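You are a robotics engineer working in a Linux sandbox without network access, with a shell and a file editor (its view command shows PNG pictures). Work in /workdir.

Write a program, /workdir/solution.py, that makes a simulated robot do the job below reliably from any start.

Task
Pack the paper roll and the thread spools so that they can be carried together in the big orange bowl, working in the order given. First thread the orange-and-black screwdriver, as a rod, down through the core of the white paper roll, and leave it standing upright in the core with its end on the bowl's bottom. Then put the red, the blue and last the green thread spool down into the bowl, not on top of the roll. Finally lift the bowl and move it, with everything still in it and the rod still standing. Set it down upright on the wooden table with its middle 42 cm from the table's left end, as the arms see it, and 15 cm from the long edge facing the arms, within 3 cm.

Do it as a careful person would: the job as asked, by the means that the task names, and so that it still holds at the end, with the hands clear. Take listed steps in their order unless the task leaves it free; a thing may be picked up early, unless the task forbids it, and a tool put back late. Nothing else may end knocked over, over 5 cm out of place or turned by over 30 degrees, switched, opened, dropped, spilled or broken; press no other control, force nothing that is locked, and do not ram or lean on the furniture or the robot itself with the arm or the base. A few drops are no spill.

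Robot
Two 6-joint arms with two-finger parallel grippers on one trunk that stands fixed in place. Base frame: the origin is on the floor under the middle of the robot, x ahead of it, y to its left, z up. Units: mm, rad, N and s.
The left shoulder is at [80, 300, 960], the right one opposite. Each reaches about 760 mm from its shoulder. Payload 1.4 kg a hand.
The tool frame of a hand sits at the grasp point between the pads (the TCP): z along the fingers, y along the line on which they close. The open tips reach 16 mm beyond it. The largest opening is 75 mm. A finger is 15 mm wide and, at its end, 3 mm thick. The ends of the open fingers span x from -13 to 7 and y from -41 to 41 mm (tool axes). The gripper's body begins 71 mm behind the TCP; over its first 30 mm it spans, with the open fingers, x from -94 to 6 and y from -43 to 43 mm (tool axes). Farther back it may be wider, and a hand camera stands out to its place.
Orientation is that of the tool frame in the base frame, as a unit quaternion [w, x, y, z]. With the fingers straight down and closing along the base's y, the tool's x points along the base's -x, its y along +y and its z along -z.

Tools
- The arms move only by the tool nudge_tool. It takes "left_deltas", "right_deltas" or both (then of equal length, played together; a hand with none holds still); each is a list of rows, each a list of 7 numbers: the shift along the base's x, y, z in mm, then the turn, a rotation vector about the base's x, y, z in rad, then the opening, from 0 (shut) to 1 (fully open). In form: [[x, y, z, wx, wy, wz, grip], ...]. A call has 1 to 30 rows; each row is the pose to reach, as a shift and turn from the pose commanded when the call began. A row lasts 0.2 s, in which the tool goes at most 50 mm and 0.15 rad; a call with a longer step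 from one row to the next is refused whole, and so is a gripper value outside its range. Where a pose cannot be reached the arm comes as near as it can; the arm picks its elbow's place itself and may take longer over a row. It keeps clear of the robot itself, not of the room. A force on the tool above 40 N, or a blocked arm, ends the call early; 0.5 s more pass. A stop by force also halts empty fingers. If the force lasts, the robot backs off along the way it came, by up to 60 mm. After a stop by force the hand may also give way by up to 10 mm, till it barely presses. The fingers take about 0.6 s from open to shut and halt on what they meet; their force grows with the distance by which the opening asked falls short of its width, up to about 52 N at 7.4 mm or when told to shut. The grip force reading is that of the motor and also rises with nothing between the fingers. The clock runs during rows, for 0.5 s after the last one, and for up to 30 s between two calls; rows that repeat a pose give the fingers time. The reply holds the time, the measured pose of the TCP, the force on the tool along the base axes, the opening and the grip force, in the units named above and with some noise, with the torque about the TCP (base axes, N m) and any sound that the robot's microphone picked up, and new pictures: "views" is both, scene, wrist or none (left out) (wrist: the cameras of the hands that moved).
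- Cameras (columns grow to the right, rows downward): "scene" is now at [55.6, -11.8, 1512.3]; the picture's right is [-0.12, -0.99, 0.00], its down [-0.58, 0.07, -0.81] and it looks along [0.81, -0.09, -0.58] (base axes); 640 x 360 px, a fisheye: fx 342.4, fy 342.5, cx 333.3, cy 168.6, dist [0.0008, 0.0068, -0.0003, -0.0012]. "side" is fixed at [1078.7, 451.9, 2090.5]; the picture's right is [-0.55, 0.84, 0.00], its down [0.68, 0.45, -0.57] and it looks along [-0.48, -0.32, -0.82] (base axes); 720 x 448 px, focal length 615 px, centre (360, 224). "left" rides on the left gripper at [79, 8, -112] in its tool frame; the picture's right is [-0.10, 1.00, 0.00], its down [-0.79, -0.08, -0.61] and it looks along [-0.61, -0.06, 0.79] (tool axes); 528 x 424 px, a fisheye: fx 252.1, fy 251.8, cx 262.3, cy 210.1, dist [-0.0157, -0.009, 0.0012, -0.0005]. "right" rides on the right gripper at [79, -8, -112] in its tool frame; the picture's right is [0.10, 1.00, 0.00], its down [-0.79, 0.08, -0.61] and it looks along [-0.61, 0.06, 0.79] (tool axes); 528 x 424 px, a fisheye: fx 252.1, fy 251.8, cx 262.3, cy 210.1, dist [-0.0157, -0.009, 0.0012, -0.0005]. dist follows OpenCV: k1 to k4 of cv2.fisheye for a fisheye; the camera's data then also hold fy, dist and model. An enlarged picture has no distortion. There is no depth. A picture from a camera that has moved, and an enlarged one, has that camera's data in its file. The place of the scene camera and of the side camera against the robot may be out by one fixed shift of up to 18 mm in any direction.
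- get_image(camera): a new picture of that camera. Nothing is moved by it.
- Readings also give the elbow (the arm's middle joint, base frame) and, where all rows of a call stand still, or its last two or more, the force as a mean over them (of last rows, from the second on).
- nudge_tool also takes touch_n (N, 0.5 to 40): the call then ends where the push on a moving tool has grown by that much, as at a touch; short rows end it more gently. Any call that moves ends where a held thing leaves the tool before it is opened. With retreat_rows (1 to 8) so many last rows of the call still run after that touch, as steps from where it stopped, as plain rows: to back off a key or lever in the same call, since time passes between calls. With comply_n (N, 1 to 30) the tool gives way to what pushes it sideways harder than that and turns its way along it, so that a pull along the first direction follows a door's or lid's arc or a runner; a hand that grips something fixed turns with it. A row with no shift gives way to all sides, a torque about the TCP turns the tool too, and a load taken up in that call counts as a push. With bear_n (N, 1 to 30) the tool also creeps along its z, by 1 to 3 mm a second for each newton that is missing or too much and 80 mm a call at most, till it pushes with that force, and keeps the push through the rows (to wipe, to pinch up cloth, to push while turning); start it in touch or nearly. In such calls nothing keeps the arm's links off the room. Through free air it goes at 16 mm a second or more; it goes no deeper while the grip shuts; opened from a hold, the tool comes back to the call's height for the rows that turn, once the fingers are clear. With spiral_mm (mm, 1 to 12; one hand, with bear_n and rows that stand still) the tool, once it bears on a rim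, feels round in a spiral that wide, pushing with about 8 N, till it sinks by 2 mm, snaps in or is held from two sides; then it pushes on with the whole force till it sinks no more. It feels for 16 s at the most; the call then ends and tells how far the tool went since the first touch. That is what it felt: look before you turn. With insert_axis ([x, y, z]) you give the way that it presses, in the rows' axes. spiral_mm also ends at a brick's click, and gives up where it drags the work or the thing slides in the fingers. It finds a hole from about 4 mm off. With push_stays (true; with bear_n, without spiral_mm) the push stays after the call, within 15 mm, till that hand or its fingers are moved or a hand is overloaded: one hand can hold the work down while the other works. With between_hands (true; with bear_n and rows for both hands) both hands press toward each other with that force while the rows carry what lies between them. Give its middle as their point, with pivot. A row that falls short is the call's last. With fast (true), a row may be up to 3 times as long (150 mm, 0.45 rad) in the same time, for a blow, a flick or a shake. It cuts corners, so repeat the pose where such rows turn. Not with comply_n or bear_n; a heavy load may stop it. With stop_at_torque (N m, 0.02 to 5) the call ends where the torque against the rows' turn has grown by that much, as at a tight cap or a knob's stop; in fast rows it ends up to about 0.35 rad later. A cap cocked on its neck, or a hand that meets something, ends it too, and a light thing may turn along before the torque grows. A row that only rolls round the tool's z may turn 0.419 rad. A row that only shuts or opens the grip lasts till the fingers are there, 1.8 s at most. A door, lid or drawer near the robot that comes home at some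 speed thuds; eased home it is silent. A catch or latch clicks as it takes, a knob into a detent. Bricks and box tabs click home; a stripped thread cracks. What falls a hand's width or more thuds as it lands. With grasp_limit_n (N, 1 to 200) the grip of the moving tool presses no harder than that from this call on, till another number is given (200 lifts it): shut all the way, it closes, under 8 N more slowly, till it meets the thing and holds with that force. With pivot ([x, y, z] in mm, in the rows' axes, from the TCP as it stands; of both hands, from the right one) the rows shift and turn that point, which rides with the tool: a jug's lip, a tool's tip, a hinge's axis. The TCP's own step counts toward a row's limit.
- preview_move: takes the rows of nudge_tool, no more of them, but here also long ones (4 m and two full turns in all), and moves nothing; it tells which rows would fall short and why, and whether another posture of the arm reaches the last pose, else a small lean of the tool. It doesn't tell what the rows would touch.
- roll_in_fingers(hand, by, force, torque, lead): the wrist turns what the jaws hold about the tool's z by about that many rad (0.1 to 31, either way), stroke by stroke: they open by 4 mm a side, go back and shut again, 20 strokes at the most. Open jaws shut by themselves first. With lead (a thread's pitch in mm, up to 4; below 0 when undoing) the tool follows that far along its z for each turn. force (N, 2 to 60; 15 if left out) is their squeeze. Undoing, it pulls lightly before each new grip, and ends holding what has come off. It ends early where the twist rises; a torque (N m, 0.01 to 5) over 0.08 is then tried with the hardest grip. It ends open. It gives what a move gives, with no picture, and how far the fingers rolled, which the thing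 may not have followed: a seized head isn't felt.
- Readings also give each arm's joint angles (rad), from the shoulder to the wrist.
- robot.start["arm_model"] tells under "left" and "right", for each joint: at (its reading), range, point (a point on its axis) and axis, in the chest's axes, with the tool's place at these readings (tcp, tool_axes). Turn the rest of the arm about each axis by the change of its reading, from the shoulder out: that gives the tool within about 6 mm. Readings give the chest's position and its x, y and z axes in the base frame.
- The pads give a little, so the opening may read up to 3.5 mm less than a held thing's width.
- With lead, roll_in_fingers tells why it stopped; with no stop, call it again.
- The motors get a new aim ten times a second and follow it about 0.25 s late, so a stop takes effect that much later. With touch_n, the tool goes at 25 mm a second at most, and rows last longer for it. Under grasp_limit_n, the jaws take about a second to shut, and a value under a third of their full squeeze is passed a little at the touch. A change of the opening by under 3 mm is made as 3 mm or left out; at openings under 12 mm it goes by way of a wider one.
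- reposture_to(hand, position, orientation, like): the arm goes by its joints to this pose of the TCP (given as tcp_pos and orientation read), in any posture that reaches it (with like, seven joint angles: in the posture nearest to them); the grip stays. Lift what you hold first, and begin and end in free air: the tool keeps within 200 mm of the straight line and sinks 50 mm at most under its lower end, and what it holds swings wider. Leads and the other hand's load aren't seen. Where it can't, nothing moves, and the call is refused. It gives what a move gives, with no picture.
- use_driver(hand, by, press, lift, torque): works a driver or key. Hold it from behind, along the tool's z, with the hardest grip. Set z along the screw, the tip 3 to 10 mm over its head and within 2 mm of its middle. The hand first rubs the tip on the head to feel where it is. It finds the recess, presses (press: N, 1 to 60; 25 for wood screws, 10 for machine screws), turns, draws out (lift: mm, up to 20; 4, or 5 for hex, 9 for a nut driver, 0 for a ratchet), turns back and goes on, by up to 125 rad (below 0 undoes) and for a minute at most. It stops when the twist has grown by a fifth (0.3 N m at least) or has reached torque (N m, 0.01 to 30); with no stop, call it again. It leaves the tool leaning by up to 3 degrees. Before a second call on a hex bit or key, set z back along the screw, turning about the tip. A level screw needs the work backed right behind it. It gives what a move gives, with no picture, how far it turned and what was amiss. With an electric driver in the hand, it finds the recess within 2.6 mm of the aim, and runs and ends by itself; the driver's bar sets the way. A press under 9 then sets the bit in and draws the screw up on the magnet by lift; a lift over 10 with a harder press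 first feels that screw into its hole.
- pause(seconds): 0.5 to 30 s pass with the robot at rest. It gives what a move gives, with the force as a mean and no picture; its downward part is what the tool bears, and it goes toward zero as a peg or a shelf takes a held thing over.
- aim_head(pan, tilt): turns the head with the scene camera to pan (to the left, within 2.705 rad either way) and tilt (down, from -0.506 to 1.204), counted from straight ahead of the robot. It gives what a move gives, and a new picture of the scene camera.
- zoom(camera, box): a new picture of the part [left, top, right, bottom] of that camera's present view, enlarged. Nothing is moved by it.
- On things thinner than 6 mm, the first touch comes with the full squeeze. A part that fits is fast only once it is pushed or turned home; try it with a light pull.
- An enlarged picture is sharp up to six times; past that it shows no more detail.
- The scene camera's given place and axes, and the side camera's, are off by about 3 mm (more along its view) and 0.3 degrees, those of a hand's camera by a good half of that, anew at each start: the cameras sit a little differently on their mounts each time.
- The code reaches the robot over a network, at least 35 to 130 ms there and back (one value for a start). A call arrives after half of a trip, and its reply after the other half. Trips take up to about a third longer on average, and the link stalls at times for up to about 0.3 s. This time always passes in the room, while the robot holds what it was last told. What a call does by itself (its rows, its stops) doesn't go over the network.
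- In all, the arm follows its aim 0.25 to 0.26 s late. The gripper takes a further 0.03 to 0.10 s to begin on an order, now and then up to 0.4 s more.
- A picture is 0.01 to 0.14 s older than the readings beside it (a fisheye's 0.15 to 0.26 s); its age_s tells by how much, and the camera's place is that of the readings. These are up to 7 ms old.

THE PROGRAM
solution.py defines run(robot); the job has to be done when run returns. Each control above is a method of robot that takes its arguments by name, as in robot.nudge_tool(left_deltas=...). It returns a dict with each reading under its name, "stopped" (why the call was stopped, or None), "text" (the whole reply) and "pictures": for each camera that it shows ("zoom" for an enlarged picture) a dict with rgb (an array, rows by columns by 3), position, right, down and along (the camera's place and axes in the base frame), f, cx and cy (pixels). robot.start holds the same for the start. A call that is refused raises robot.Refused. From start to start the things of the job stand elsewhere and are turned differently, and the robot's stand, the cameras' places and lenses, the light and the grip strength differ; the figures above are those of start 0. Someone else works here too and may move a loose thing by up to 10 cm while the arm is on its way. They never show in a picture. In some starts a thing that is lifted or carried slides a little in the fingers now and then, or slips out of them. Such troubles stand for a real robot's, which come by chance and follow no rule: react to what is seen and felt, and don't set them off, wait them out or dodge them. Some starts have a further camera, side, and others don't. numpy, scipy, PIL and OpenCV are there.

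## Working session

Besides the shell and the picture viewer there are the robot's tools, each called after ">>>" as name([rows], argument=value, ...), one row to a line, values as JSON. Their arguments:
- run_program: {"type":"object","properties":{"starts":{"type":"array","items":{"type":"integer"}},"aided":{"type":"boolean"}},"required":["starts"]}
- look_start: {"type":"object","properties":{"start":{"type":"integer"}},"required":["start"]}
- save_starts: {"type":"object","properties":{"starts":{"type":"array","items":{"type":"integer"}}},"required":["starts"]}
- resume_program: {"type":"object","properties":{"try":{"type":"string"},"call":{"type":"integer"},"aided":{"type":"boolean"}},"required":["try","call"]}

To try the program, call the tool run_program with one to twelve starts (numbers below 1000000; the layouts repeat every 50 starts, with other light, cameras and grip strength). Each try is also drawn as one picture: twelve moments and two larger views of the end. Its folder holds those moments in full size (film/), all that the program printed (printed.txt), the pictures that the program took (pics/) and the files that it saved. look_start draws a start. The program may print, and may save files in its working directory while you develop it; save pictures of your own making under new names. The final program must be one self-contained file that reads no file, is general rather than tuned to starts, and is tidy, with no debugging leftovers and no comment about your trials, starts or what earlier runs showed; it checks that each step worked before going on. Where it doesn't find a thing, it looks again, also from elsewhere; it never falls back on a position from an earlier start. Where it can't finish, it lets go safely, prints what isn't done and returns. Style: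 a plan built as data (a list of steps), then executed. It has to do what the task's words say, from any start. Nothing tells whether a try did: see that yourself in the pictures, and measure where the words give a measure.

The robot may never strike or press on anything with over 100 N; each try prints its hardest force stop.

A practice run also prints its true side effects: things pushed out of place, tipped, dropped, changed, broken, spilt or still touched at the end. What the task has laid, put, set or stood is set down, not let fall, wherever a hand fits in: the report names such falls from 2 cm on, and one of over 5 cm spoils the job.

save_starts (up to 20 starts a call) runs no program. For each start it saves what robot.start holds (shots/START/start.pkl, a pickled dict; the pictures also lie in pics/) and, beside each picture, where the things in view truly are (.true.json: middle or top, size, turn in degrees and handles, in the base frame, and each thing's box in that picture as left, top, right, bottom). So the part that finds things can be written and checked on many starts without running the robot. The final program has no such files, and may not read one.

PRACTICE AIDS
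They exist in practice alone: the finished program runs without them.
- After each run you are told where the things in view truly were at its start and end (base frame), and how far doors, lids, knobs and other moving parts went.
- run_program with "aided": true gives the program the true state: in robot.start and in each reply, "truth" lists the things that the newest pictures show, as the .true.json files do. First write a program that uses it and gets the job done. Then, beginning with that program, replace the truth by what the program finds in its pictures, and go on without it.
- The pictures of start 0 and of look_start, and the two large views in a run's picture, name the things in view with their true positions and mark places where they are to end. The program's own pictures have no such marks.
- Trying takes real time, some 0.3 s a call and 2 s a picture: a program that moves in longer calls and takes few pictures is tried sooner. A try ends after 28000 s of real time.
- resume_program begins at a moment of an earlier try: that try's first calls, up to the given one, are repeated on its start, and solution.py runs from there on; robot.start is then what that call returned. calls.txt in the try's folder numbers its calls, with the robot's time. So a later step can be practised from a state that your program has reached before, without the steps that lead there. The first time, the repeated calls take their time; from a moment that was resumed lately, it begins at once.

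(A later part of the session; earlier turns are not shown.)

```bash
cd /workdir && cat src/b_vision.py
```

```text
# ---------------------------------------------------------------- pictures

class View:
    """A picture with its camera."""

    def __init__(self, picture):
        self.camera = Pose(picture["position"],
                           np.array([picture[k] for k in ("right", "down", "along")], float).T)
        self.focal = np.array([picture["f"], picture.get("fy", picture["f"])])
        self.centre = np.array([picture["cx"], picture["cy"]])
        self.fisheye = picture["dist"] if picture.get("model") == "fisheye" else None
        self.size = np.array(picture["rgb"].shape[1::-1])
        self.hidden = np.zeros(self.size[::-1], np.uint8)
        self.rgb = cv2.GaussianBlur(picture["rgb"].astype(np.float32), (0, 0), 0.7)
        red, green, blue = np.moveaxis(self.rgb, -1, 0)
        white = (green + blue) / max(np.percentile(green + blue, 90), 1)
        self.maps = {
            "orange": np.log((red + 12) / (green + 12)),
            "grey": np.log((blue + 12) / (red + 12)),
            "dark": -np.log(green + 40),
            "pale": np.log(blue + 40),
            "white": white,
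            "black": -white,
        }

    def taken_from(self, camera):
        other = copy.copy(self)
        other.camera = camera
        return other

    def hiding(self, clouds):
        """The same picture, less what lies behind these convex clouds of points."""
        other = copy.copy(self)
        other.hidden = self.hidden.copy()
        for cloud in clouds:
            pixels = self.project(cloud[self.camera.local(cloud)[:, 2] > 30])
            if len(pixels) > 2:
                hull = cv2.convexHull(np.clip(pixels, -5000, 5000).astype(np.int32))
                cv2.fillConvexPoly(other.hidden, hull, 1)
        return other

    @property
    def eye(self):
        return self.camera.position

    def project(self, points):
        local = self.camera.local(points)
        if self.fisheye is None:
            return self.centre + self.focal * local[..., :2] / np.maximum(local[..., 2:], 1e-3)
        angle = np.arctan2(norm(local[..., :2]), local[..., 2])
        bent = angle * np.polyval([*self.fisheye[::-1], 1], np.minimum(angle, 1.6) ** 2)
        return self.centre + self.focal * times(bent, unit(local[..., :2]))

    def shows(self, pixels, border=3):
        inside = ((pixels > border) & (pixels < self.size - border)).all(-1)
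        return inside & (self.sample(self.hidden, pixels) == 0)

    def pixels_per_mm(self, point):
        return self.focal[0] / norm(point - self.eye)

    @staticmethod
    def sample(image, pixels):
        rows = (pixels.reshape(-1, pixels.shape[-2], 2) - 0.5).astype(np.float32)
        values = cv2.remap(image, rows, None, cv2.INTER_LINEAR, borderMode=cv2.BORDER_REPLICATE)
        return values.reshape(pixels.shape[:-1] + image.shape[2:])

    def tints(self, points):
        """log(red / green), log(blue / green) and log(green) at points of the room."""
        red, green, blue = np.moveaxis(np.log(self.sample(self.rgb, self.project(points)) + 8), -1, 0)
        return np.stack([red - green, blue - green, green], -1)


def plane_grid(x_range, y_range, height, step):
    x, y = np.meshgrid(np.arange(*x_range, step), np.arange(*y_range, step), indexing="ij")
    return np.stack([x, y, np.full_like(x, height)], -1)


# An edge is (map, points, outward normals): the map is higher inside it than outside.
# The functions below give them in the thing's own frame, for an eye in that frame.

def outline(profile, eye, count):
    """Evenly spaced points on the silhouette of a convex body of revolution."""
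    points = solid(profile)
    local = (points - eye) @ axes_along(points.mean(0) - eye)
    image = local[:, :2] / local[:, 2:]
    hull = cv2.convexHull(image.astype(np.float32), returnPoints=False)[:, 0]
    hull = np.r_[hull, hull[0]]
    run = np.r_[0, np.cumsum(norm(np.diff(image[hull], axis=0)))]
    wanted = (np.arange(count) + 0.5) * run[-1] / count
    side = np.searchsorted(run, wanted) - 1
    start, stop = points[hull[side]], points[hull[side + 1]]
    rim = start + times((wanted - run[side]) / (run[side + 1] - run[side]), stop - start)
    normals = unit(np.cross(stop - start, rim - eye))
    return rim, times(np.sign(((rim - points.mean(0)) * normals).sum(1)), normals)


def flanks(profile, eye, count):
    """The two long sides of a body of revolution."""
    heights = np.linspace(profile[0][0] + 2, profile[-1][0] - 2, count)
    radii = np.interp(heights, *np.transpose(profile))
    side = unit(np.cross(UP, eye))
    points = np.concatenate([times(heights, UP) + times(sign * radii, side) for sign in (1, -1)])
    return points, np.repeat([side, -side], count, axis=0)


def front_arc(height, radius, outward, eye, count, width=1.0):
    """The part of a ring round the axis that faces the eye."""
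    radial = heading(bearing(eye) + np.linspace(-width, width, count))
    points = height * UP + radius * radial
    normals = unit(np.cross(np.cross(UP, radial), points - eye))
    return points, times(np.sign(outward * normals[:, 2]), normals)


def roll_edges(eye):
    return [("white", *outline([(ROLL_TOP, ROLL_RADIUS)], eye, 60)),
            ("black", *outline([(ROLL_TOP, CORE_RADIUS)], eye, 24))]


def bowl_edges(eye):
    return [("orange", *outline(BOWL_OUTSIDE, eye, 130))]


def spool_edges(eye):
    body = [(5 - SPOOL_BODY_HALF, SPOOL_BODY_RADIUS), (SPOOL_BODY_HALF - 5, SPOOL_BODY_RADIUS)]
    edges = [("dark", *flanks(body, eye, 8))]
    for end in (1, -1):
        radius = SPOOL_RADIUS if end * eye[2] > SPOOL_BODY_HALF else SPOOL_BODY_RADIUS
        edges.append(("dark", *front_arc(end * SPOOL_BODY_HALF, radius, end, eye, 8, 0.8)))
    cap = [(np.copysign(h, eye[2]), SPOOL_RADIUS) for h in (SPOOL_BODY_HALF, SPOOL_HALF)]
    return edges + [("pale", *outline(cap, eye, 16))]


def rod_edges(eye):
    return [("grey", *flanks(ROD_GRIP, eye, 14)),
            ("orange", *flanks(ROD_KNOB[1:], eye, 5)),
            ("grey", *front_arc(*ROD_GRIP[0], -1, eye, 8)),
            ("grey", *front_arc(*ROD_GRIP[-1], 1, eye, 8)),
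            ("dark", *outline(ROD_BIT, eye, 12))]


def placed_edges(edges, pose, view):
    return [(name, pose.carry(points), normals @ pose.axes.T)
            for name, points, normals in edges(pose.local(view.eye))]


def edge_pixels(view, points, normals):
    pixels = view.project(points)
    return pixels, unit(view.project(points + 0.3 * normals) - pixels)


def best_shift(view, edges, reach, steps=14, cap=0.3):
    """The shift of the edges in the picture (pixels) that suits it best, and its score."""
    line = np.linspace(-reach, reach, 2 * steps + 1)
    shifts = combinations(line, line).T[:, None]
    gap = max(1.4 * reach / steps, 1.5)
    contrasts = []
    for name, points, normals in edges:
        pixels, outward = edge_pixels(view, points, normals)
        inside, outside = (view.sample(view.maps[name], pixels + shifts + side * gap * outward)
                           for side in (-1, 1))
        contrasts.append(np.clip(inside - outside, -cap, cap) * view.shows(pixels + shifts))
    scores = np.concatenate(contrasts, 1).mean(1) / cap
    return shifts[scores.argmax(), 0], scores.max()


def snap(view, edges, reach):
    """For each edge point the picture's own edge near it, as (point, pixel, normal, found)."""
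    blur = max(1.0, reach / 8)
    offsets = np.arange(-reach - 3 * blur, reach + 3 * blur, 0.5)
    weights = np.exp(-0.5 * (offsets / reach) ** 2) * (abs(offsets) <= reach)
    matches = []
    for name, points, normals in edges:
        pixels, outward = edge_pixels(view, points, normals)
        across = view.sample(view.maps[name], pixels[:, None] + times(offsets, outward[:, None]))
        drop = -2 * blur * ndimage.gaussian_filter1d(across, 2 * blur, axis=1, order=1)
        peak = np.clip((drop * weights).argmax(1), 1, len(offsets) - 2)
        before, top, after = (drop[np.arange(len(peak)), peak + k] for k in (-1, 0, 1))
        fine = np.clip(0.5 * (before - after) / np.minimum(before - 2 * top + after, -1e-9), -1, 1)
        found = pixels + times(offsets[peak] + 0.5 * fine, outward)
        matches.append((points, found, outward, (top > 0.02) & view.shows(found)))
    return [np.concatenate(column) for column in zip(*matches)]


def solve(residual, x, mean, information, scale, noise):
    """Robust least squares with a Gaussian prior; gives the estimate and its information."""
    for _ in range(3):
        r = residual(x)
        jacobian = np.stack([residual(x + step) - r for step in 1e-4 * np.eye(len(x))], 1) / 1e-4
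        weighted = jacobian.T / (1 + (r / scale) ** 2) / noise ** 2
        total = weighted @ jacobian + information
        x = x - np.linalg.solve(total, weighted @ r + information @ (x - mean))
    return x, total


def fit_edges(model, edges, mean, covariance, reach, noise=1.5):
    """Fit a model, which turns numbers into a view and a thing's pose, to the picture's edges.

    reach (mm) is how far off the edges may be at first. Gives the numbers, their covariance
    and the share of the edge points in sight that the picture bears out.
    """
    information = np.linalg.inv(covariance)

    def pixels(x, points):
        view, pose = model(x)
        return view.project(pose.carry(points))

    view, pose = model(mean)
    placed = placed_edges(edges, pose, view)
    points = np.concatenate([edge[1] for edge in placed])
    scale = view.pixels_per_mm(points.mean(0))
    own, wanted = pose.local(points), view.project(points) + best_shift(view, placed, reach * scale)[0]
    x, total = solve(lambda x: (pixels(x, own) - wanted).ravel(),
                     mean, mean, information, 1e3, 4 * scale)

    def residual(x):
        return ((pixels(x, own) - found) * outward).sum(1)

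    fine = max(2.5, 1.2 * scale)
    for band in (max(reach * scale / 3, 2 * fine), max(reach * scale / 6, 1.5 * fine), fine, fine):
        view, pose = model(x)
        points, found, outward, good = snap(view, placed_edges(edges, pose, view), band)
        own, found, outward = pose.local(points[good]), found[good], outward[good]
        x, total = solve(residual, x, mean, information, band / 4, noise * max(scale, 1))
    shown = max(view.shows(view.project(points)).sum(), 0.35 * len(points))
    return x, np.linalg.inv(total), (abs(residual(x)) < 0.55 * fine).sum() / shown


def spread(shift, turned=0.0):
    """The covariance of a pose that may be off by so much along and about the axes."""
    return np.diag((np.r_[np.broadcast_to(shift, 3), np.broadcast_to(turned, 3)] + 1e-4) ** 2)


def fit_thing(view, pose, edges, covariance, reach):
    """The thing's pose as the picture shows it, and how well the picture bears it out."""
    x, _, support = fit_edges(lambda x: (view, pose.nudged(x)), edges, np.zeros(6), covariance, reach)
    return pose.nudged(x), support


# ---------------------------------------------------------------- finding things

@dataclass
class Table:
    corner: np.ndarray      # of the top, where the front edge meets the left end
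    inward: np.ndarray      # from the front edge
    rightward: np.ndarray   # from the left end

    @property
    def height(self):
        return self.corner[2]

    def inset(self, points):
        """How far points lie inside the front edge and the left end."""
        return np.minimum((points - self.corner) @ self.inward,
                          (points - self.corner) @ self.rightward)

    def grid(self, above, step, depth=430):
        return plane_grid((self.corner[0] - 10, self.corner[0] + depth),
                          (-800.0, self.corner[1]), self.height + above, step)

    def tint(self, view):
        points = self.grid(0, 12, 280)
        tints = view.tints(points)[view.shows(view.project(points))]
        return np.median(tints, 0) if len(tints) else np.zeros(3)


def peaks(score, count, apart):
    """Indices of the highest local maxima."""
    where = np.argwhere(score == ndimage.maximum_filter(score, apart))
    return [tuple(i) for i in where[np.argsort(-score[tuple(where.T)])[:count]]]


def bowl_candidates(view, height):
    """Where a big orange patch suggests the bowl's foot."""
    grid = plane_grid((250.0, 900.0), (-600.0, 600.0), height + 65, 5)
    orange = view.tints(grid)[..., 0]
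    orange = ramp(orange - np.median(orange), 0.15, 0.35) * view.shows(view.project(grid))
    return [Pose(grid[i] - 65 * UP) for i in peaks(ndimage.gaussian_filter(orange, 14), 2, 21)]


def filled_bowl_edges(roll_offset=np.zeros(3)):
    def edges(eye):
        return bowl_edges(eye) + [(name, points + roll_offset, normals)
                                  for name, points, normals in roll_edges(eye - roll_offset)]
    return edges


def strongest_border(view, starts, along, outward, depths):
    """The straight edge of the wood beyond starts: a point on it, its normal and its strength.

    depths are how far below the top the borders lie that show at this edge.
    """
    distances = np.arange(0.0, 900.0, 2.0)
    slopes = np.linspace(-0.1, 0.1, 41)
    shifts = np.rint(np.multiply.outer(slopes, (starts - starts.mean(0)) @ along) / 2).astype(int)
    columns = np.clip(shifts[..., None] + np.arange(len(distances)), 0, len(distances) - 1)
    scores = 1.0
    for depth in depths:
        points = starts[:, None] + times(distances, outward) - depth * UP
        change = ndimage.gaussian_filter1d(view.tints(points), 1.2, axis=1, order=1)
        drop = np.clip(-change[..., 0], 0, None) + 0.3 * abs(change[..., 2])
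        drop = np.minimum(drop, 0.05) * view.shows(view.project(points))
        scores = scores * drop[np.arange(len(starts))[:, None], columns].mean(1) ** (1 / len(depths))
    best = scores.max(0)
    first = np.argmax(best > 0.75 * best.max())
    nearest = first + best[first:first + 8].argmax()
    slope = slopes[scores[:, nearest].argmax()]
    return starts.mean(0) + distances[nearest] * outward, unit(outward - slope * along), best[nearest]


def find_table(view, foot):
    """The table's corner, from its front edge before the bowl and its left end beside it."""
    starts = foot + times(np.arange(-400.0, 300.0, 10.0), Y) - 60 * X
    front, forward, front_score = strongest_border(view, starts, Y, -X, (0, TABLE_THICK))
    starts = front + times(np.arange(15.0, 260.0, 5.0), X) + (foot[1] + 200 - front[1]) * Y
    left, _, left_score = strongest_border(view, starts, X, Y, (0,))
    leftward = np.cross(forward, UP)
    corner = front + ((left - front) @ leftward) * leftward
    return Table(corner, -forward, -leftward), min(front_score, left_score)


def in_sight(view, bowl, points):
    """Which points are in the picture and not hidden by the bowl."""
    return view.hiding([bowl.carry(solid(BOWL_OUTSIDE + (0, 3)))]).shows(view.project(points))


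def lying_rod(place, direction, height):
    """The screwdriver on the table, with its handle at place and its butt toward direction."""
    return Pose(flat(place) + (height + ROD_REST) * UP,
                axes_along(heading(direction) + ROD_DROOP * UP, UP))


def rod_candidates(view, table, bowl):
    """Where a dark grip, an orange knob and a thin shaft line up."""
    step = 3.0
    grid = table.grid(ROD_REST, step)
    tint = view.tints(grid) - table.tint(view)
    light = tint[..., 2] - ndimage.median_filter(tint[..., 2], 9)
    maps = {
        "grip": ramp(-tint[..., 2], 0.2, 0.6) * ramp(tint[..., 1] - tint[..., 0], 0.05, 0.25),
        "knob": ramp(tint[..., 0], 0.04, 0.2),
        "thin": ramp(abs(light), 0.03, 0.25),
    }
    # Stripes along the screwdriver: map, from, to, nearest to and farthest from its axis, weight.
    stripes = [("grip", -25, 30, 0, 9, 1.0), ("grip", -30, 35, 27, 33, -0.7),
               ("knob", -52, -33, 0, 8, 0.7), ("knob", -55, -30, 24, 30, -0.7),
               ("knob", 37, 45, 0, 8, 0.2),
               ("thin", -160, -70, 0, 4, 0.8), ("thin", -160, -70, 14, 20, -0.8)]
    seen = in_sight(view, bowl, grid)
    offsets = plane_grid((-165.0, 166.0), (-165.0, 166.0), 0.0, step)
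    directions = all_round(72)
    scores = np.zeros((len(directions), *grid.shape[:2]), np.float32)
    for score, direction in zip(scores, directions):
        along, across = offsets @ heading(direction), abs(offsets @ heading(direction + np.pi / 2))
        for name, image in maps.items():
            masks = [(weight, (along >= a) & (along <= b) & (across >= c) & (across <= d))
                     for part, a, b, c, d, weight in stripes if part == name]
            kernel = sum(weight * mask / mask.sum() for weight, mask in masks)
            score += cv2.filter2D(image * seen, -1, kernel, borderType=cv2.BORDER_CONSTANT)
    best = scores.max(0)
    return [lying_rod(grid[i], directions[scores[:, i[0], i[1]].argmax()], table.height)
            for i in peaks(best, 3, 15) if best[i] > 0.6 and not print('%.2f'%best[i],end=' ')]


def find_rod(view, table, bowl):
    """The screwdriver lying on the table, or None."""
    for guess in rod_candidates(view, table, bowl):
        rod, support = fit_thing(view, guess, rod_edges, spread((20, 20, 1), (0, 0, 0.15)), 12)
        def tn(pr,hs): return np.median(view.tints(rod.carry(np.concatenate([front_arc(h,13,1,rod.local(view.eye),3,0.5)[0] for h in hs]))),0)-table.tint(view)
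        print('su %.2f'%support,rod.position[:2].round(),tn(0,(-15,0,15)).round(2),tn(0,(-46,-40,-34)).round(2),end=' | ')
    return None


def thread_colour(view, spool, table):
    """The name of the thread's colour, or None where it is no thread."""
    eye = spool.local(view.eye)
    points = np.concatenate([front_arc(h, SPOOL_BODY_RADIUS, 1, eye, 5, 0.7)[0] for h in (-6, 0, 4)])
    tint = np.median(view.tints(spool.carry(points)), 0) - table.tint(view)
    name = min(THREADS, key=lambda colour: norm(tint[:2] - THREADS[colour]))
    return name if norm(tint[:2] - THREADS[name]) < 0.5 and tint[2] < -0.25 else None


def spool_candidates(view, table, bowl, colour):
    """Small dark patches of about that colour."""
    grid = table.grid(SPOOL_RADIUS + 3, 3.0)
    tint = view.tints(grid) - table.tint(view)
    distances = {name: norm(tint[..., :2] - mean) for name, mean in THREADS.items()}
    like = ramp(-tint[..., 2], 0.2, 0.7) * ramp(-distances[colour], -0.55, -0.25)
    like *= distances[colour] <= np.min(list(distances.values()), 0)
    score = ndimage.gaussian_filter(like, 2) - 1.5 * ndimage.gaussian_filter(like, 8)
    score[~in_sight(view, bowl, grid)] = 0
    return [grid[i] for i in peaks(score, 5, 11) if score[i] > 0.1]


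def fit_spool(view, near, height):
    """The spool near a point, standing or lying, and how well the picture bears it out."""
    ray = unit(near - view.eye)

    def guess(above, axis):
        return Pose(near + ray * (height + above - near[2]) / ray[2], axes_along(axis))

    def score(spool):
        return best_shift(view, placed_edges(spool_edges, spool, view),
                          14 * view.pixels_per_mm(near), steps=10, cap=0.4)[1]

    lying = max((guess(SPOOL_RADIUS, heading(a)) for a in all_round(24)[:12]), key=score)
    fits = [fit_thing(view, guess(SPOOL_HALF, UP), spool_edges, spread((20, 20, 1)), 14),
            fit_thing(view, lying, spool_edges, spread((20, 20, 1), (0, 0, 0.3)), 14)]
    return max(fits, key=lambda fit: fit[1])


def find_spool(view, table, bowl, colour):
    """The spool of that colour on the table, or None."""
    fits = [fit_spool(view, near, table.height) for near in spool_candidates(view, table, bowl, colour)]
    fits = [(spool, support) for spool, support in fits
            if support > 0.6 and thread_colour(view, spool, table) == colour]
    return max(fits, key=lambda fit: fit[1])[0] if fits else None
```

```bash
cd /workdir && cat src/c_arm.py src/d_scene.py
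```

```text
# ---------------------------------------------------------------- the arms

# The six joints used here are: azimuth, shoulder, elbow, pitch, yaw and roll.
JOINT_LOW = np.array([-1.6, -1.4, 0.50, -1.536, -1.536, -1.92])
JOINT_HIGH = np.array([1.6, 2.0, 2.9, 1.536, 1.536, 1.92])
SHOULDER_OUT, UPPER_ARM, WRIST_LINK = 20.0, 264.0, 74.0
FOREARM = np.array([245.0, 0.0, 60.0])
TOOL_OFFSET = np.array([44.0, 0.0, 166.3])
DOWNWARD = np.diag([-1.0, 1.0, -1.0])
CAMERA_AT = np.array([79.0, 0.0, -112.0])
CLEAR_SIGHT = np.array([-0.25, 0.0, 0.97])    # from the camera, past the fingers
FULL_OPENING = 75.0
PAD = np.array([-4.0, 0.0, 3.0])              # the middle of the fingers' ends

# A finger as (z, lowest x, thickness) in the tool's frame; its other side is at x = 6.
FINGER = np.array([(-68, -96, 30), (-52, -96, 28), (-45, -72, 24), (-33, -55, 18), (-23, -45, 13),
                   (-13, -34, 9), (0, -22, 6), (8, -14, 4.5), (16, -6, 3)])
FINGER_SKIN = np.array([
    (x, y, z) for z in np.r_[16:-30:-5, -36:-69:-8]
    for low, thick in [[np.interp(z, FINGER[:, 0], FINGER[:, k]) for k in (1, 2)]]
    for x in np.linspace(low, 6, 2 + int(-low / 22)) for y in (0, thick)])
# The rest of the hand as spheres (x, y, z, radius), and the whole of it roughly.
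HAND = np.array(
    [(x, y, -79, 10) for x in np.linspace(-82, -4, 5) for y in np.linspace(-40, 40, 5)]
    + [(-44, 0, z, 30) for z in (-112, -130, -148)] + [(-81, 0, -95, 15), (-44, 0, -166, 40)]
    + [(x, 0, -113, 8) for x in range(-10, 70, 13)] + [(79, 0, -113, 25)], float)
ROUGH_HAND = np.array([(-8, 0, -15, 45), (-44, 0, -75, 68), (-44, 0, -150, 45),
                       (30, 0, -113, 25), (79, 0, -113, 25)], float)

# What may be wrong with an arm's readings: lasting errors of its joints, errors of its
# joints that go with the posture, its base's place, and its camera's seat.
LASTING, PASSING, BASE, SEAT = slice(0, 6), slice(6, 12), slice(12, 15), slice(15, 21)
ERROR_SPREAD = np.r_[np.radians([1.5, 1.5, 1.5, 3, 3, 4.5]), np.radians([0.3, 0.3, 0.3, 0.5, 0.5, 0.5]),
                     [9, 9, 7], [1.2, 1.2, 1.5], np.radians([0.2, 0.2, 0.2])]

# Friction holds a joint until its aim leads it by about this much.
SLACK = np.radians([0.15, 0.42, 0.35, 0.3, 0.3, 0.3])


def forward(base, joints):
    """The tool's pose, and spheres round the forearm and the wrist."""
    azimuth, shoulder, elbow, pitch, yaw, roll = np.moveaxis(joints, -1, 0)
    plane = turn(UP, azimuth)
    elbow_at = base + apply(plane, SHOULDER_OUT * X + apply(turn(Y, shoulder), UPPER_ARM * UP))
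    pitch_at = elbow_at + apply(plane @ turn(Y, shoulder + elbow - np.pi / 2), FOREARM)
    link = plane @ turn(Y, shoulder + elbow + pitch - np.pi)
    wrist_at = pitch_at - WRIST_LINK * link[..., 2]
    axes = link @ turn(X, yaw) @ turn(UP, roll) @ DOWNWARD
    centres = [elbow_at + share * (pitch_at - elbow_at) for share in (0, 0.25, 0.5, 0.75, 1)]
    centres = np.stack(centres + [wrist_at + 50 * link[..., 0]], -2)
    return Pose(wrist_at + apply(axes, TOOL_OFFSET), axes), centres


def inverse(base, pose):
    """The joints for a pose of the tool; beyond reach the elbow comes out straight."""
    wrist = pose.position - apply(pose.axes, TOOL_OFFSET) - base
    azimuth = bearing(wrist)
    rest = turn(UP, -azimuth) @ pose.axes @ DOWNWARD
    yaw = np.arcsin(np.clip(-rest[..., 1, 2], -1, 1))
    tilt = np.arctan2(rest[..., 0, 2], rest[..., 2, 2])
    roll = np.arctan2(rest[..., 1, 0], rest[..., 1, 1])
    out = norm(wrist[..., :2]) + WRIST_LINK * np.sin(tilt) - SHOULDER_OUT
    up = wrist[..., 2] + WRIST_LINK * np.cos(tilt)
    lower = norm(FOREARM)
    bend = np.arccos(np.clip((out ** 2 + up ** 2 - UPPER_ARM ** 2 - lower ** 2)
                             / (2 * UPPER_ARM * lower), -1, 1))
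    shoulder = np.arctan2(out, up) - np.arctan2(lower * np.sin(bend), UPPER_ARM + lower * np.cos(bend))
    elbow = bend + np.arctan2(FOREARM[2], FOREARM[0])
    return np.stack([azimuth, shoulder, elbow, tilt + np.pi - shoulder - elbow, yaw, roll], -1)


def leeway(joints):
    """How far the joints are from their limits."""
    return np.minimum(joints - JOINT_LOW, JOINT_HIGH - joints).min(-1)


def hand_axes(direction, tilt, side=0.0):
    """The fingers tilted from the vertical toward a direction, and then sideways."""
    return turn(UP, direction) @ turn(X, side) @ turn(Y, -tilt) @ DOWNWARD


def way_out(pose):
    """The most upward way that runs along the fingers' faces."""
    across = pose.axes[..., 1]
    return unit(UP - times(across[..., 2], across))


def hand_spheres(opening):
    finger = FINGER_SKIN + 0.5 * opening * Y
    skin = np.concatenate([finger, finger * (1, -1, 1)])
    return np.r_[np.c_[skin, np.zeros(len(skin))], HAND]


class Arm:
    """One arm: its readings, what is known of their errors, and what it holds."""

    def __init__(self, name, start):
        self.name = name
        self.side = 1 if name == "left" else -1
        self.base = np.array([60.0, 300.0 * self.side, 960.0])
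        self.parking = np.array([0.9 * self.side, 0, 1.5, 1.3, 0, 0])
        self.read(start)
        self.lens = View(start["pictures"][name])
        self.seat = self.read_pose.inverse @ self.lens.camera
        self.error, self.covariance = np.zeros(21), np.diag(ERROR_SPREAD ** 2)
        self.sighted_at = self.joints
        self.lead = np.zeros(6)
        self.opening = FULL_OPENING
        self.load = None        # the name of the thing in the fingers
        self.hold = None        # its pose in the tool's frame

    def read(self, reply):
        if f"{self.name}_tcp_pos" in reply:
            w, x, y, z = reply[f"{self.name}_orientation"]
            axes = Rotation.from_quat([x, y, z, w]).as_matrix()
            self.read_pose = Pose(reply[f"{self.name}_tcp_pos"], axes)
            self.joints = inverse(self.base, self.read_pose)
            self.width = reply[f"{self.name}_grip_width"]
            self.force = np.array(reply[f"{self.name}_wrist_force"])

    @property
    def pose(self):
        return self.model(self.joints)[0]

    def model(self, joints, error=None):
        error = self.error if error is None else error
        return forward(self.base + error[BASE], joints + error[LASTING] + error[PASSING])

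    def joints_for(self, pose):
        return inverse(self.base + self.error[BASE], pose) - self.error[LASTING] - self.error[PASSING]

    def spheres(self, joints, hand):
        """Centres and radii of the arm's spheres, with those given for the hand."""
        pose, links = self.model(joints)
        return (np.concatenate([pose.carry(hand[:, :3]), links], -2),
                np.r_[hand[:, 3], np.full(links.shape[-2], 45.0)])

    def parts(self):
        """The arm as convex clouds of points."""
        centres, radii = self.spheres(self.joints, hand_spheres(self.width))
        balls = centres[:, None] + times(radii[:, None] + 2, unit(combinations(*[(-1, 0, 1)] * 3).T))
        fingers = 2 * len(FINGER_SKIN)
        return [*balls[:fingers].reshape(2, -1, 3), *balls[fingers:]]

    def aims(self, rows):
        """The joints to ask for, row by row, so that friction leaves the arm at these."""
        before, leads = self.lead, []
        for step in np.diff(rows, axis=0, prepend=[self.joints]):
            self.lead = np.clip(self.lead + 3 * step, -SLACK, SLACK)
            leads.append(self.lead - before)
        return rows + leads

    def true_view(self, view, error=None):
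        """A picture of this arm's camera, just taken, as from where that camera truly is."""
        error = self.error if error is None else error
        seat = self.read_pose.inverse @ view.camera
        return view.taken_from(self.model(self.joints, error)[0] @ seat.nudged(error[SEAT]))

    def sight(self, view, thing, edges, covariance, reach, least):
        """Learn from a picture of a thing where the arm and the thing are; None if it isn't there."""
        kept = np.ones(21)
        kept[PASSING] = np.exp(-norm(self.joints - self.sighted_at))
        prior = self.covariance * np.outer(kept, kept) + np.diag((1 - kept ** 2) * ERROR_SPREAD ** 2)
        x, posterior, support = fit_edges(
            lambda x: (self.true_view(view, x[:21]), thing.nudged(x[21:])), edges,
            np.r_[kept * self.error, np.zeros(6)], linalg.block_diag(prior, covariance), reach)
        if support < least:
            return None
        self.error, self.covariance, self.sighted_at = x[:21], posterior[:21, :21], self.joints
        return thing.nudged(x[21:])


# ---------------------------------------------------------------- where the arms can go

ROOMY = 22.0            # clearance kept on free moves
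TABLE_MARGIN = 20.0     # the table counts as this much larger
CLUTTER_HEIGHT = 220.0  # other things may stand behind those of the job, up to this height


def between(start, stop, count):
    return start + times(np.linspace(0, 1, count), stop - start)


class Scene:
    """What is known of the table, the things and the arms."""

    def __init__(self, arms):
        self.arms = arms
        self.table = None
        self.bowl = None
        self.loose = {}         # poses of things on the table
        self.packed = {"roll": Pose(np.zeros(3))}   # and of those in the bowl, within its frame
        self.clutter_from = 0.0
        self.random = np.random.default_rng(0)

    @property
    def things(self):
        return {"bowl": self.bowl, **self.loose,
                **{name: self.bowl @ pose for name, pose in self.packed.items()}}

    @property
    def bowl_edges(self):
        return filled_bowl_edges(self.packed["roll"].position)

    def push_back_clutter(self):
        farthest = max(pose.carry(SHAPES[name].skin)[:, 0].max() for name, pose in self.things.items())
        self.clutter_from = max(self.clutter_from, farthest + 35)

    def distance(self, points, ignore=()):
        """How far points are from the things, from what may stand behind them and from the table."""
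        height = points[..., 2] - self.table.height
        gaps = [np.maximum(self.clutter_from - points[..., 0], height - CLUTTER_HEIGHT)]
        if "table" not in ignore:
            gaps.append(np.maximum(height, -self.table.inset(points) - TABLE_MARGIN))
        gaps += [SHAPES[name].distance(pose.local(points))
                 for name, pose in self.things.items() if name not in ignore]
        return np.min(gaps, 0)

    def clearance(self, arm, joints, opening=None, ignore=(), laden=False):
        """The least gap round the arm at each of these joints; laden counts in what it holds."""
        hand = hand_spheres(arm.opening if opening is None else opening)
        if laden and arm.load:
            skin = arm.hold.carry(SHAPES[arm.load].skin)
            hand = np.r_[hand, np.c_[skin, np.zeros(len(skin))]]
        centres, radii = arm.spheres(joints, hand)
        gaps = self.distance(centres, ignore)
        for other in self.arms:
            if other is not arm and other.name not in ignore:
                for centre, radius in zip(*other.spheres(other.joints, ROUGH_HAND)):
                    gaps = np.minimum(gaps, norm(centres - centre) - radius - 15)
        return (gaps - radii).min(-1)

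    def ease(self, arm, poses, least_gap, ample_gap, **how):
        """A cost for each pose: none with room and reach to spare, infinite where they lack."""
        joints = arm.joints_for(poses)
        spare = leeway(joints)
        gaps = np.full(spare.shape, -np.inf)
        reached = np.flatnonzero(spare > 0.04)
        for chunk in np.array_split(reached, len(reached) // 500 + 1):
            if len(chunk):
                gaps.flat[chunk] = self.clearance(arm, joints.reshape(-1, 6)[chunk], **how)
        cost = (1 - ramp(spare, 0.04, 0.25)) ** 2 + 2 * (1 - ramp(gaps, least_gap, ample_gap)) ** 2
        return np.where(gaps > least_gap, cost, np.inf)

    def route(self, arm, goal):
        """Joints to pass on a short way to the goal that keeps clear, with the load over the table."""
        def room(joints):
            gaps = self.clearance(arm, joints, laden=True)
            if arm.load:
                gaps = np.minimum(gaps, self.table.inset((arm.model(joints)[0] @ arm.hold).position))
            return gaps

        ends = np.array([arm.joints, goal])
        end_poses, end_room = arm.model(ends)[0], room(ends)

        def free(joints):
            away = norm(arm.model(joints)[0].position[:, None] - end_poses.position)
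            return room(joints) > np.minimum(ROOMY, (end_room - 2 + 0.1 * away).min(1))

        for scatter in (0.0, 0.2, 0.35, 0.6):
            nodes = ends
            if scatter:
                raised = end_poses + combinations((0, -50, -120), (0,), (30, 70, 130, 200)).T[:, None]
                tries = np.r_[arm.joints_for(raised).reshape(-1, 6),
                              between(*ends, 250) + self.random.normal(0, scatter, (250, 6))]
                tries = tries[leeway(tries) > 0.08]
                nodes = np.r_[ends, tries[free(tries)]]
            corners = arm.spheres(nodes, ROUGH_HAND)[0]
            lengths = (norm(corners[:, None] - corners).max(-1) + 80 * norm(nodes[:, None] - nodes))
            costs, checked = lengths + 30, set()
            for _ in range(300):
                before = dijkstra(costs, indices=1, return_predecessors=True)[1]
                if before[0] < 0:
                    break
                chain = [0]
                while chain[-1] != 1:
                    chain.append(before[chain[-1]])
                for a, b in set(zip(chain, chain[1:])) - checked:
                    if not free(between(nodes[a], nodes[b], int(lengths[a, b] / 15) + 3)).all():
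                        costs[a, b] = costs[b, a] = np.inf
                        break
                    checked.add((a, b))
                else:
                    return nodes[chain]
        raise Trouble(f"the {arm.name} arm has no clear way")

    def viewpoints(self, arm, target, distances, gap):
        """Joints at which the hand's camera looks at the target from one of these distances."""
        direction, tilt, roll, distance = combinations(
            np.linspace(-0.9, 0.9, 7), np.linspace(0.1, 1.3, 7), np.linspace(-1.6, 1.6, 9), distances)
        axes = hand_axes(bearing(target - arm.base) + direction, tilt) @ turn(UP, roll)
        poses = Pose(target - apply(axes, times(distance, CLEAR_SIGHT) + CAMERA_AT), axes)
        joints = arm.joints_for(poses)
        good = np.isfinite(self.ease(arm, poses, gap, gap + 1, laden=True))
        return joints[good & (leeway(joints) > 0.15) & (poses.position[:, 0] > 300)]


# ---------------------------------------------------------------- how to take and put things

HOVER = 60.0
TIP_GAP = 2.5           # between the fingers' ends and the table
SPOOL_HOLD = 19.0       # above a standing spool's middle
GRASP_TILTS = np.arange(-0.7, 1.1, 0.1)
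OPENINGS = {"screwdriver": 56.0, "bowl": 36.0, **dict.fromkeys(THREADS, 56.0)}
RELEASE_PLAY = 7.0      # how far the fingers open to let a spool go
CORE_DEPTH = ROLL_TOP - BOWL_FLOOR
THREADING_DEPTHS = np.array([-35.0, 0.0, 30.0, 65.0, CORE_DEPTH])


def cheapest(costs, lack):
    if not np.isfinite(costs).any():
        raise Trouble(lack)
    return np.unravel_index(np.argmin(costs), costs.shape)


def backed_off(arm, poses, shift):
    """The poses shifted, with the fingers tipped up as far as the arm's reach then asks for."""
    moved = poses + shift
    tipped = np.zeros(moved.position.shape[:-1])
    for _ in range(6):
        result = moved @ Pose(np.zeros(3), turn(Y, -tipped))
        tipped = tipped + 0.06 * (arm.joints_for(result)[..., 2] < JOINT_LOW[2] + 0.12)
    return result


def grasps(scene, arm, name, thing, opening):
    """Poses to take a thing from the table, and their costs, by (direction, tilt, side).

    thing may be a stack of poses that all stand or all lie.
    """
    target, sides = thing.position, np.linspace(-0.2, 0.2, 5)
    if name == "screwdriver":
        directions = bearing(thing.axis)[..., None] + all_round(2)
    elif np.max(thing.lean) > 0.5:
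        directions = bearing(thing.axis)[..., None] + all_round(4)
    else:
        directions = bearing(target - arm.base)[..., None] + np.linspace(-0.9, 0.9, 13)
        target, sides = target + SPOOL_HOLD * UP, np.zeros(1)
    axes = hand_axes(directions[..., None, None], GRASP_TILTS[:, None], sides)
    poses = Pose(target[..., None, None, None, :] - apply(axes, PAD), axes)
    hand = hand_spheres(opening)
    lowest = poses.position[..., 2] + (axes[..., 2, :] @ hand[:, :3].T - hand[:, 3]).min(-1)
    held_back = np.maximum(scene.table.height + TIP_GAP - lowest, 0)
    way = way_out(poses)
    poses = poses + times(held_back, way)
    costs = (held_back / 6) ** 2 + np.abs(sides)
    costs = costs + scene.ease(arm, poses, 3, 18, opening=opening, ignore=("table", name))
    camera = poses.position + apply(axes, CAMERA_AT)
    costs[(held_back > 8) | (camera[..., 2] < scene.table.height + 33)] = np.inf
    open_to = np.nonzero(np.isfinite(costs))
    above = backed_off(arm, poses[open_to], HOVER * way[open_to])
    costs[open_to] += np.where(leeway(arm.joints_for(above)) > 0.04, 0, np.inf)
    return poses, costs


def threading_poses(scene, hold, direction, lean, depth):
    """The tool's pose that has the screwdriver's tip so deep in the core."""
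    level = axes_along(hold.axis, UP).T
    axes = turn(UP, direction) @ turn(Y, lean) @ level
    mouth = scene.things["roll"].at(ROLL_TOP)
    return Pose(mouth + times(-ROD_TIP - depth, axes @ hold.axis) - axes @ hold.position, axes)


def threading(scene, arm, hold):
    """The best way of the hand down to the core's bottom, as (direction, leans), and its cost."""
    direction, first, last = combinations(
        bearing(scene.bowl.position - arm.base) + np.linspace(-0.9, 0.9, 13),
        np.linspace(-0.3, 0.06, 7), (-0.12, -0.06, 0.0, 0.06))
    leans = first[:, None] + times(last - first, ramp(THREADING_DEPTHS, -35, CORE_DEPTH))
    poses = threading_poses(scene, hold, direction[:, None], leans, THREADING_DEPTHS)
    spare = leeway(arm.joints_for(poses)).min(1)
    costs = np.where(spare > 0.04, (1 - ramp(spare, 0.04, 0.25)) ** 2, np.inf)
    costs += 2 * abs(first) + 3 * (0.06 - last)
    costs += scene.ease(arm, poses[:, -1], 8, 25, opening=FULL_OPENING)
    best = costs.argmin()
    return (direction[best], leans[best]), costs[best]


def rod_handling(scene, arm):
    """How to take the screwdriver, and a pose to lay it down in first if it can't go straight in."""
    rod, opening = scene.loose["screwdriver"], OPENINGS["screwdriver"]
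    poses, costs = grasps(scene, arm, "screwdriver", rod, opening)
    onward = np.full(costs.shape[:2], np.inf)
    for tilt in np.flatnonzero(GRASP_TILTS < 0):
        onward[0, tilt] = threading(scene, arm, poses[0, tilt, 2].inverse @ rod)[1]
    direct = costs + onward[..., None]
    if direct.min() < 2.0:
        return poses[cheapest(direct, "")], None

    inset, aside, direction = combinations(
        np.arange(40.0, 170.0, 25), np.arange(-210.0, 220.0, 35),
        np.add.outer((-np.pi / 2, np.pi / 2), (-0.4, 0, 0.4)).ravel())
    places = arm.base + times(aside, Y)
    places += times(inset - (places - scene.table.corner) @ scene.table.inward, X)
    laid = lying_rod(places, bearing(places - arm.base) + direction, scene.table.height)
    gaps = scene.distance(laid.carry(SHAPES["screwdriver"].skin), ("table", "screwdriver")).min(1)
    laid = laid[(gaps > 30) & (scene.table.inset(laid.at(ROD_TIP)) > 5)]
    laid_poses, laid_costs = grasps(scene, arm, "screwdriver", laid, opening)
    again = (laid_costs + onward[..., None]).min((1, 2, 3))
    again += norm(laid.position - rod.position) / 300 + 1 - ramp(scene.table.inset(laid.position), 40, 70)
    total = again[:, None, None] + 0.5 * (laid_costs.min(-1) + costs.min(-1))
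    if direct.min() < total.min() + 1.0:
        return poses[cheapest(direct, "")], None
    place, way, tilt = cheapest(total, "the screwdriver can't be taken where it lies")
    return (poses[way, tilt, costs[way, tilt].argmin()],
            laid_poses[place, way, tilt, laid_costs[place, way, tilt].argmin()])


def spool_placing(scene, arm, width):
    """The hand's pose that has its spool lowest in the gap round the roll, within the bowl's frame."""
    around, slant, tilt, radius = combinations(
        all_round(36), (-0.4, -0.2, 0.0, 0.2, 0.4), np.arange(0.3, 1.05, 0.05), (69.0, 71.0, 73.0, 76.0))
    axes = hand_axes(around + np.pi + slant, tilt)
    poses = Pose(times(radius, heading(around)) - apply(axes, arm.hold.position), axes)
    poses = poses[leeway(arm.joints_for(scene.bowl @ poses + 70 * UP)) > 0.04]
    skin = arm.hold.carry(SHAPES[arm.load].skin)
    hand = hand_spheres(width + RELEASE_PLAY)
    best, lowest = None, None
    for height in np.r_[88:35:-2]:
        lowered = scene.bowl @ poses + height * UP
        hand_gaps = (scene.distance(lowered.carry(hand[:, :3])) - hand[:, 3]).min(-1)
        spool_gaps = scene.distance(lowered.carry(skin)).min(-1)
        fits = (hand_gaps > 2.5) & (spool_gaps > 0.5)
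        if not fits.any():
            break
        poses = poses[fits]
        crowding = sum(1 - ramp(norm(flat((lowered[fits] @ arm.hold).position - other.position)), 35, 60)
                       for name, other in scene.things.items() if name in THREADS)
        costs = (height - 0.7 * np.minimum(hand_gaps[fits], 6) + 8 * crowding
                 + 4 * (1 - ramp(leeway(arm.joints_for(lowered[fits])), 0.04, 0.25)))
        if lowest is None or costs.min() < lowest:
            best, lowest = poses[costs.argmin()] + height * UP, costs.min()
    if best is None:
        raise Trouble("the hand finds no room to put the spool down in the bowl")
    return best


def rim_grasps(scene, shift):
    """For both hands, poses on opposite sides of the rim that they can also reach after the shift."""
    around, tilt = np.meshgrid(np.pi / 2 + np.linspace(-0.9, 0.9, 19), np.arange(0.2, 1.3, 0.05),
                               indexing="ij")
    options = []
    for arm in scene.arms:
        side = around if arm.side > 0 else around - np.pi
        axes = hand_axes(around - np.pi / 2, tilt, -0.14 * arm.side)
        depth = np.interp(tilt, (0.8, 1.25), (17, 7))
        middle = PAD - times(depth / np.cos(tilt - 0.39), unit((0.38, 0, 0.92)))
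        poses = Pose(106 * heading(side) + RIM_HEIGHT * UP - apply(axes, middle), axes)
        start = scene.bowl @ poses
        costs = scene.ease(arm, start, 2, 9, opening=OPENINGS["bowl"], ignore=("left", "right"))
        for moved in (backed_off(arm, start, HOVER * way_out(start)), start + 35 * UP,
                      start + shift, start + shift + 35 * UP):
            spare = leeway(arm.joints_for(moved))
            costs += np.where(spare > 0.04, (1 - ramp(spare, 0.04, 0.25)) ** 2, np.inf)
        options.append((poses, costs + 0.5 * tilt))
    best, = cheapest(sum(costs.min(1) for _, costs in options), "the hands can't reach the bowl's rim")
    return [poses[best, costs[best].argmin()] for poses, costs in options]
```

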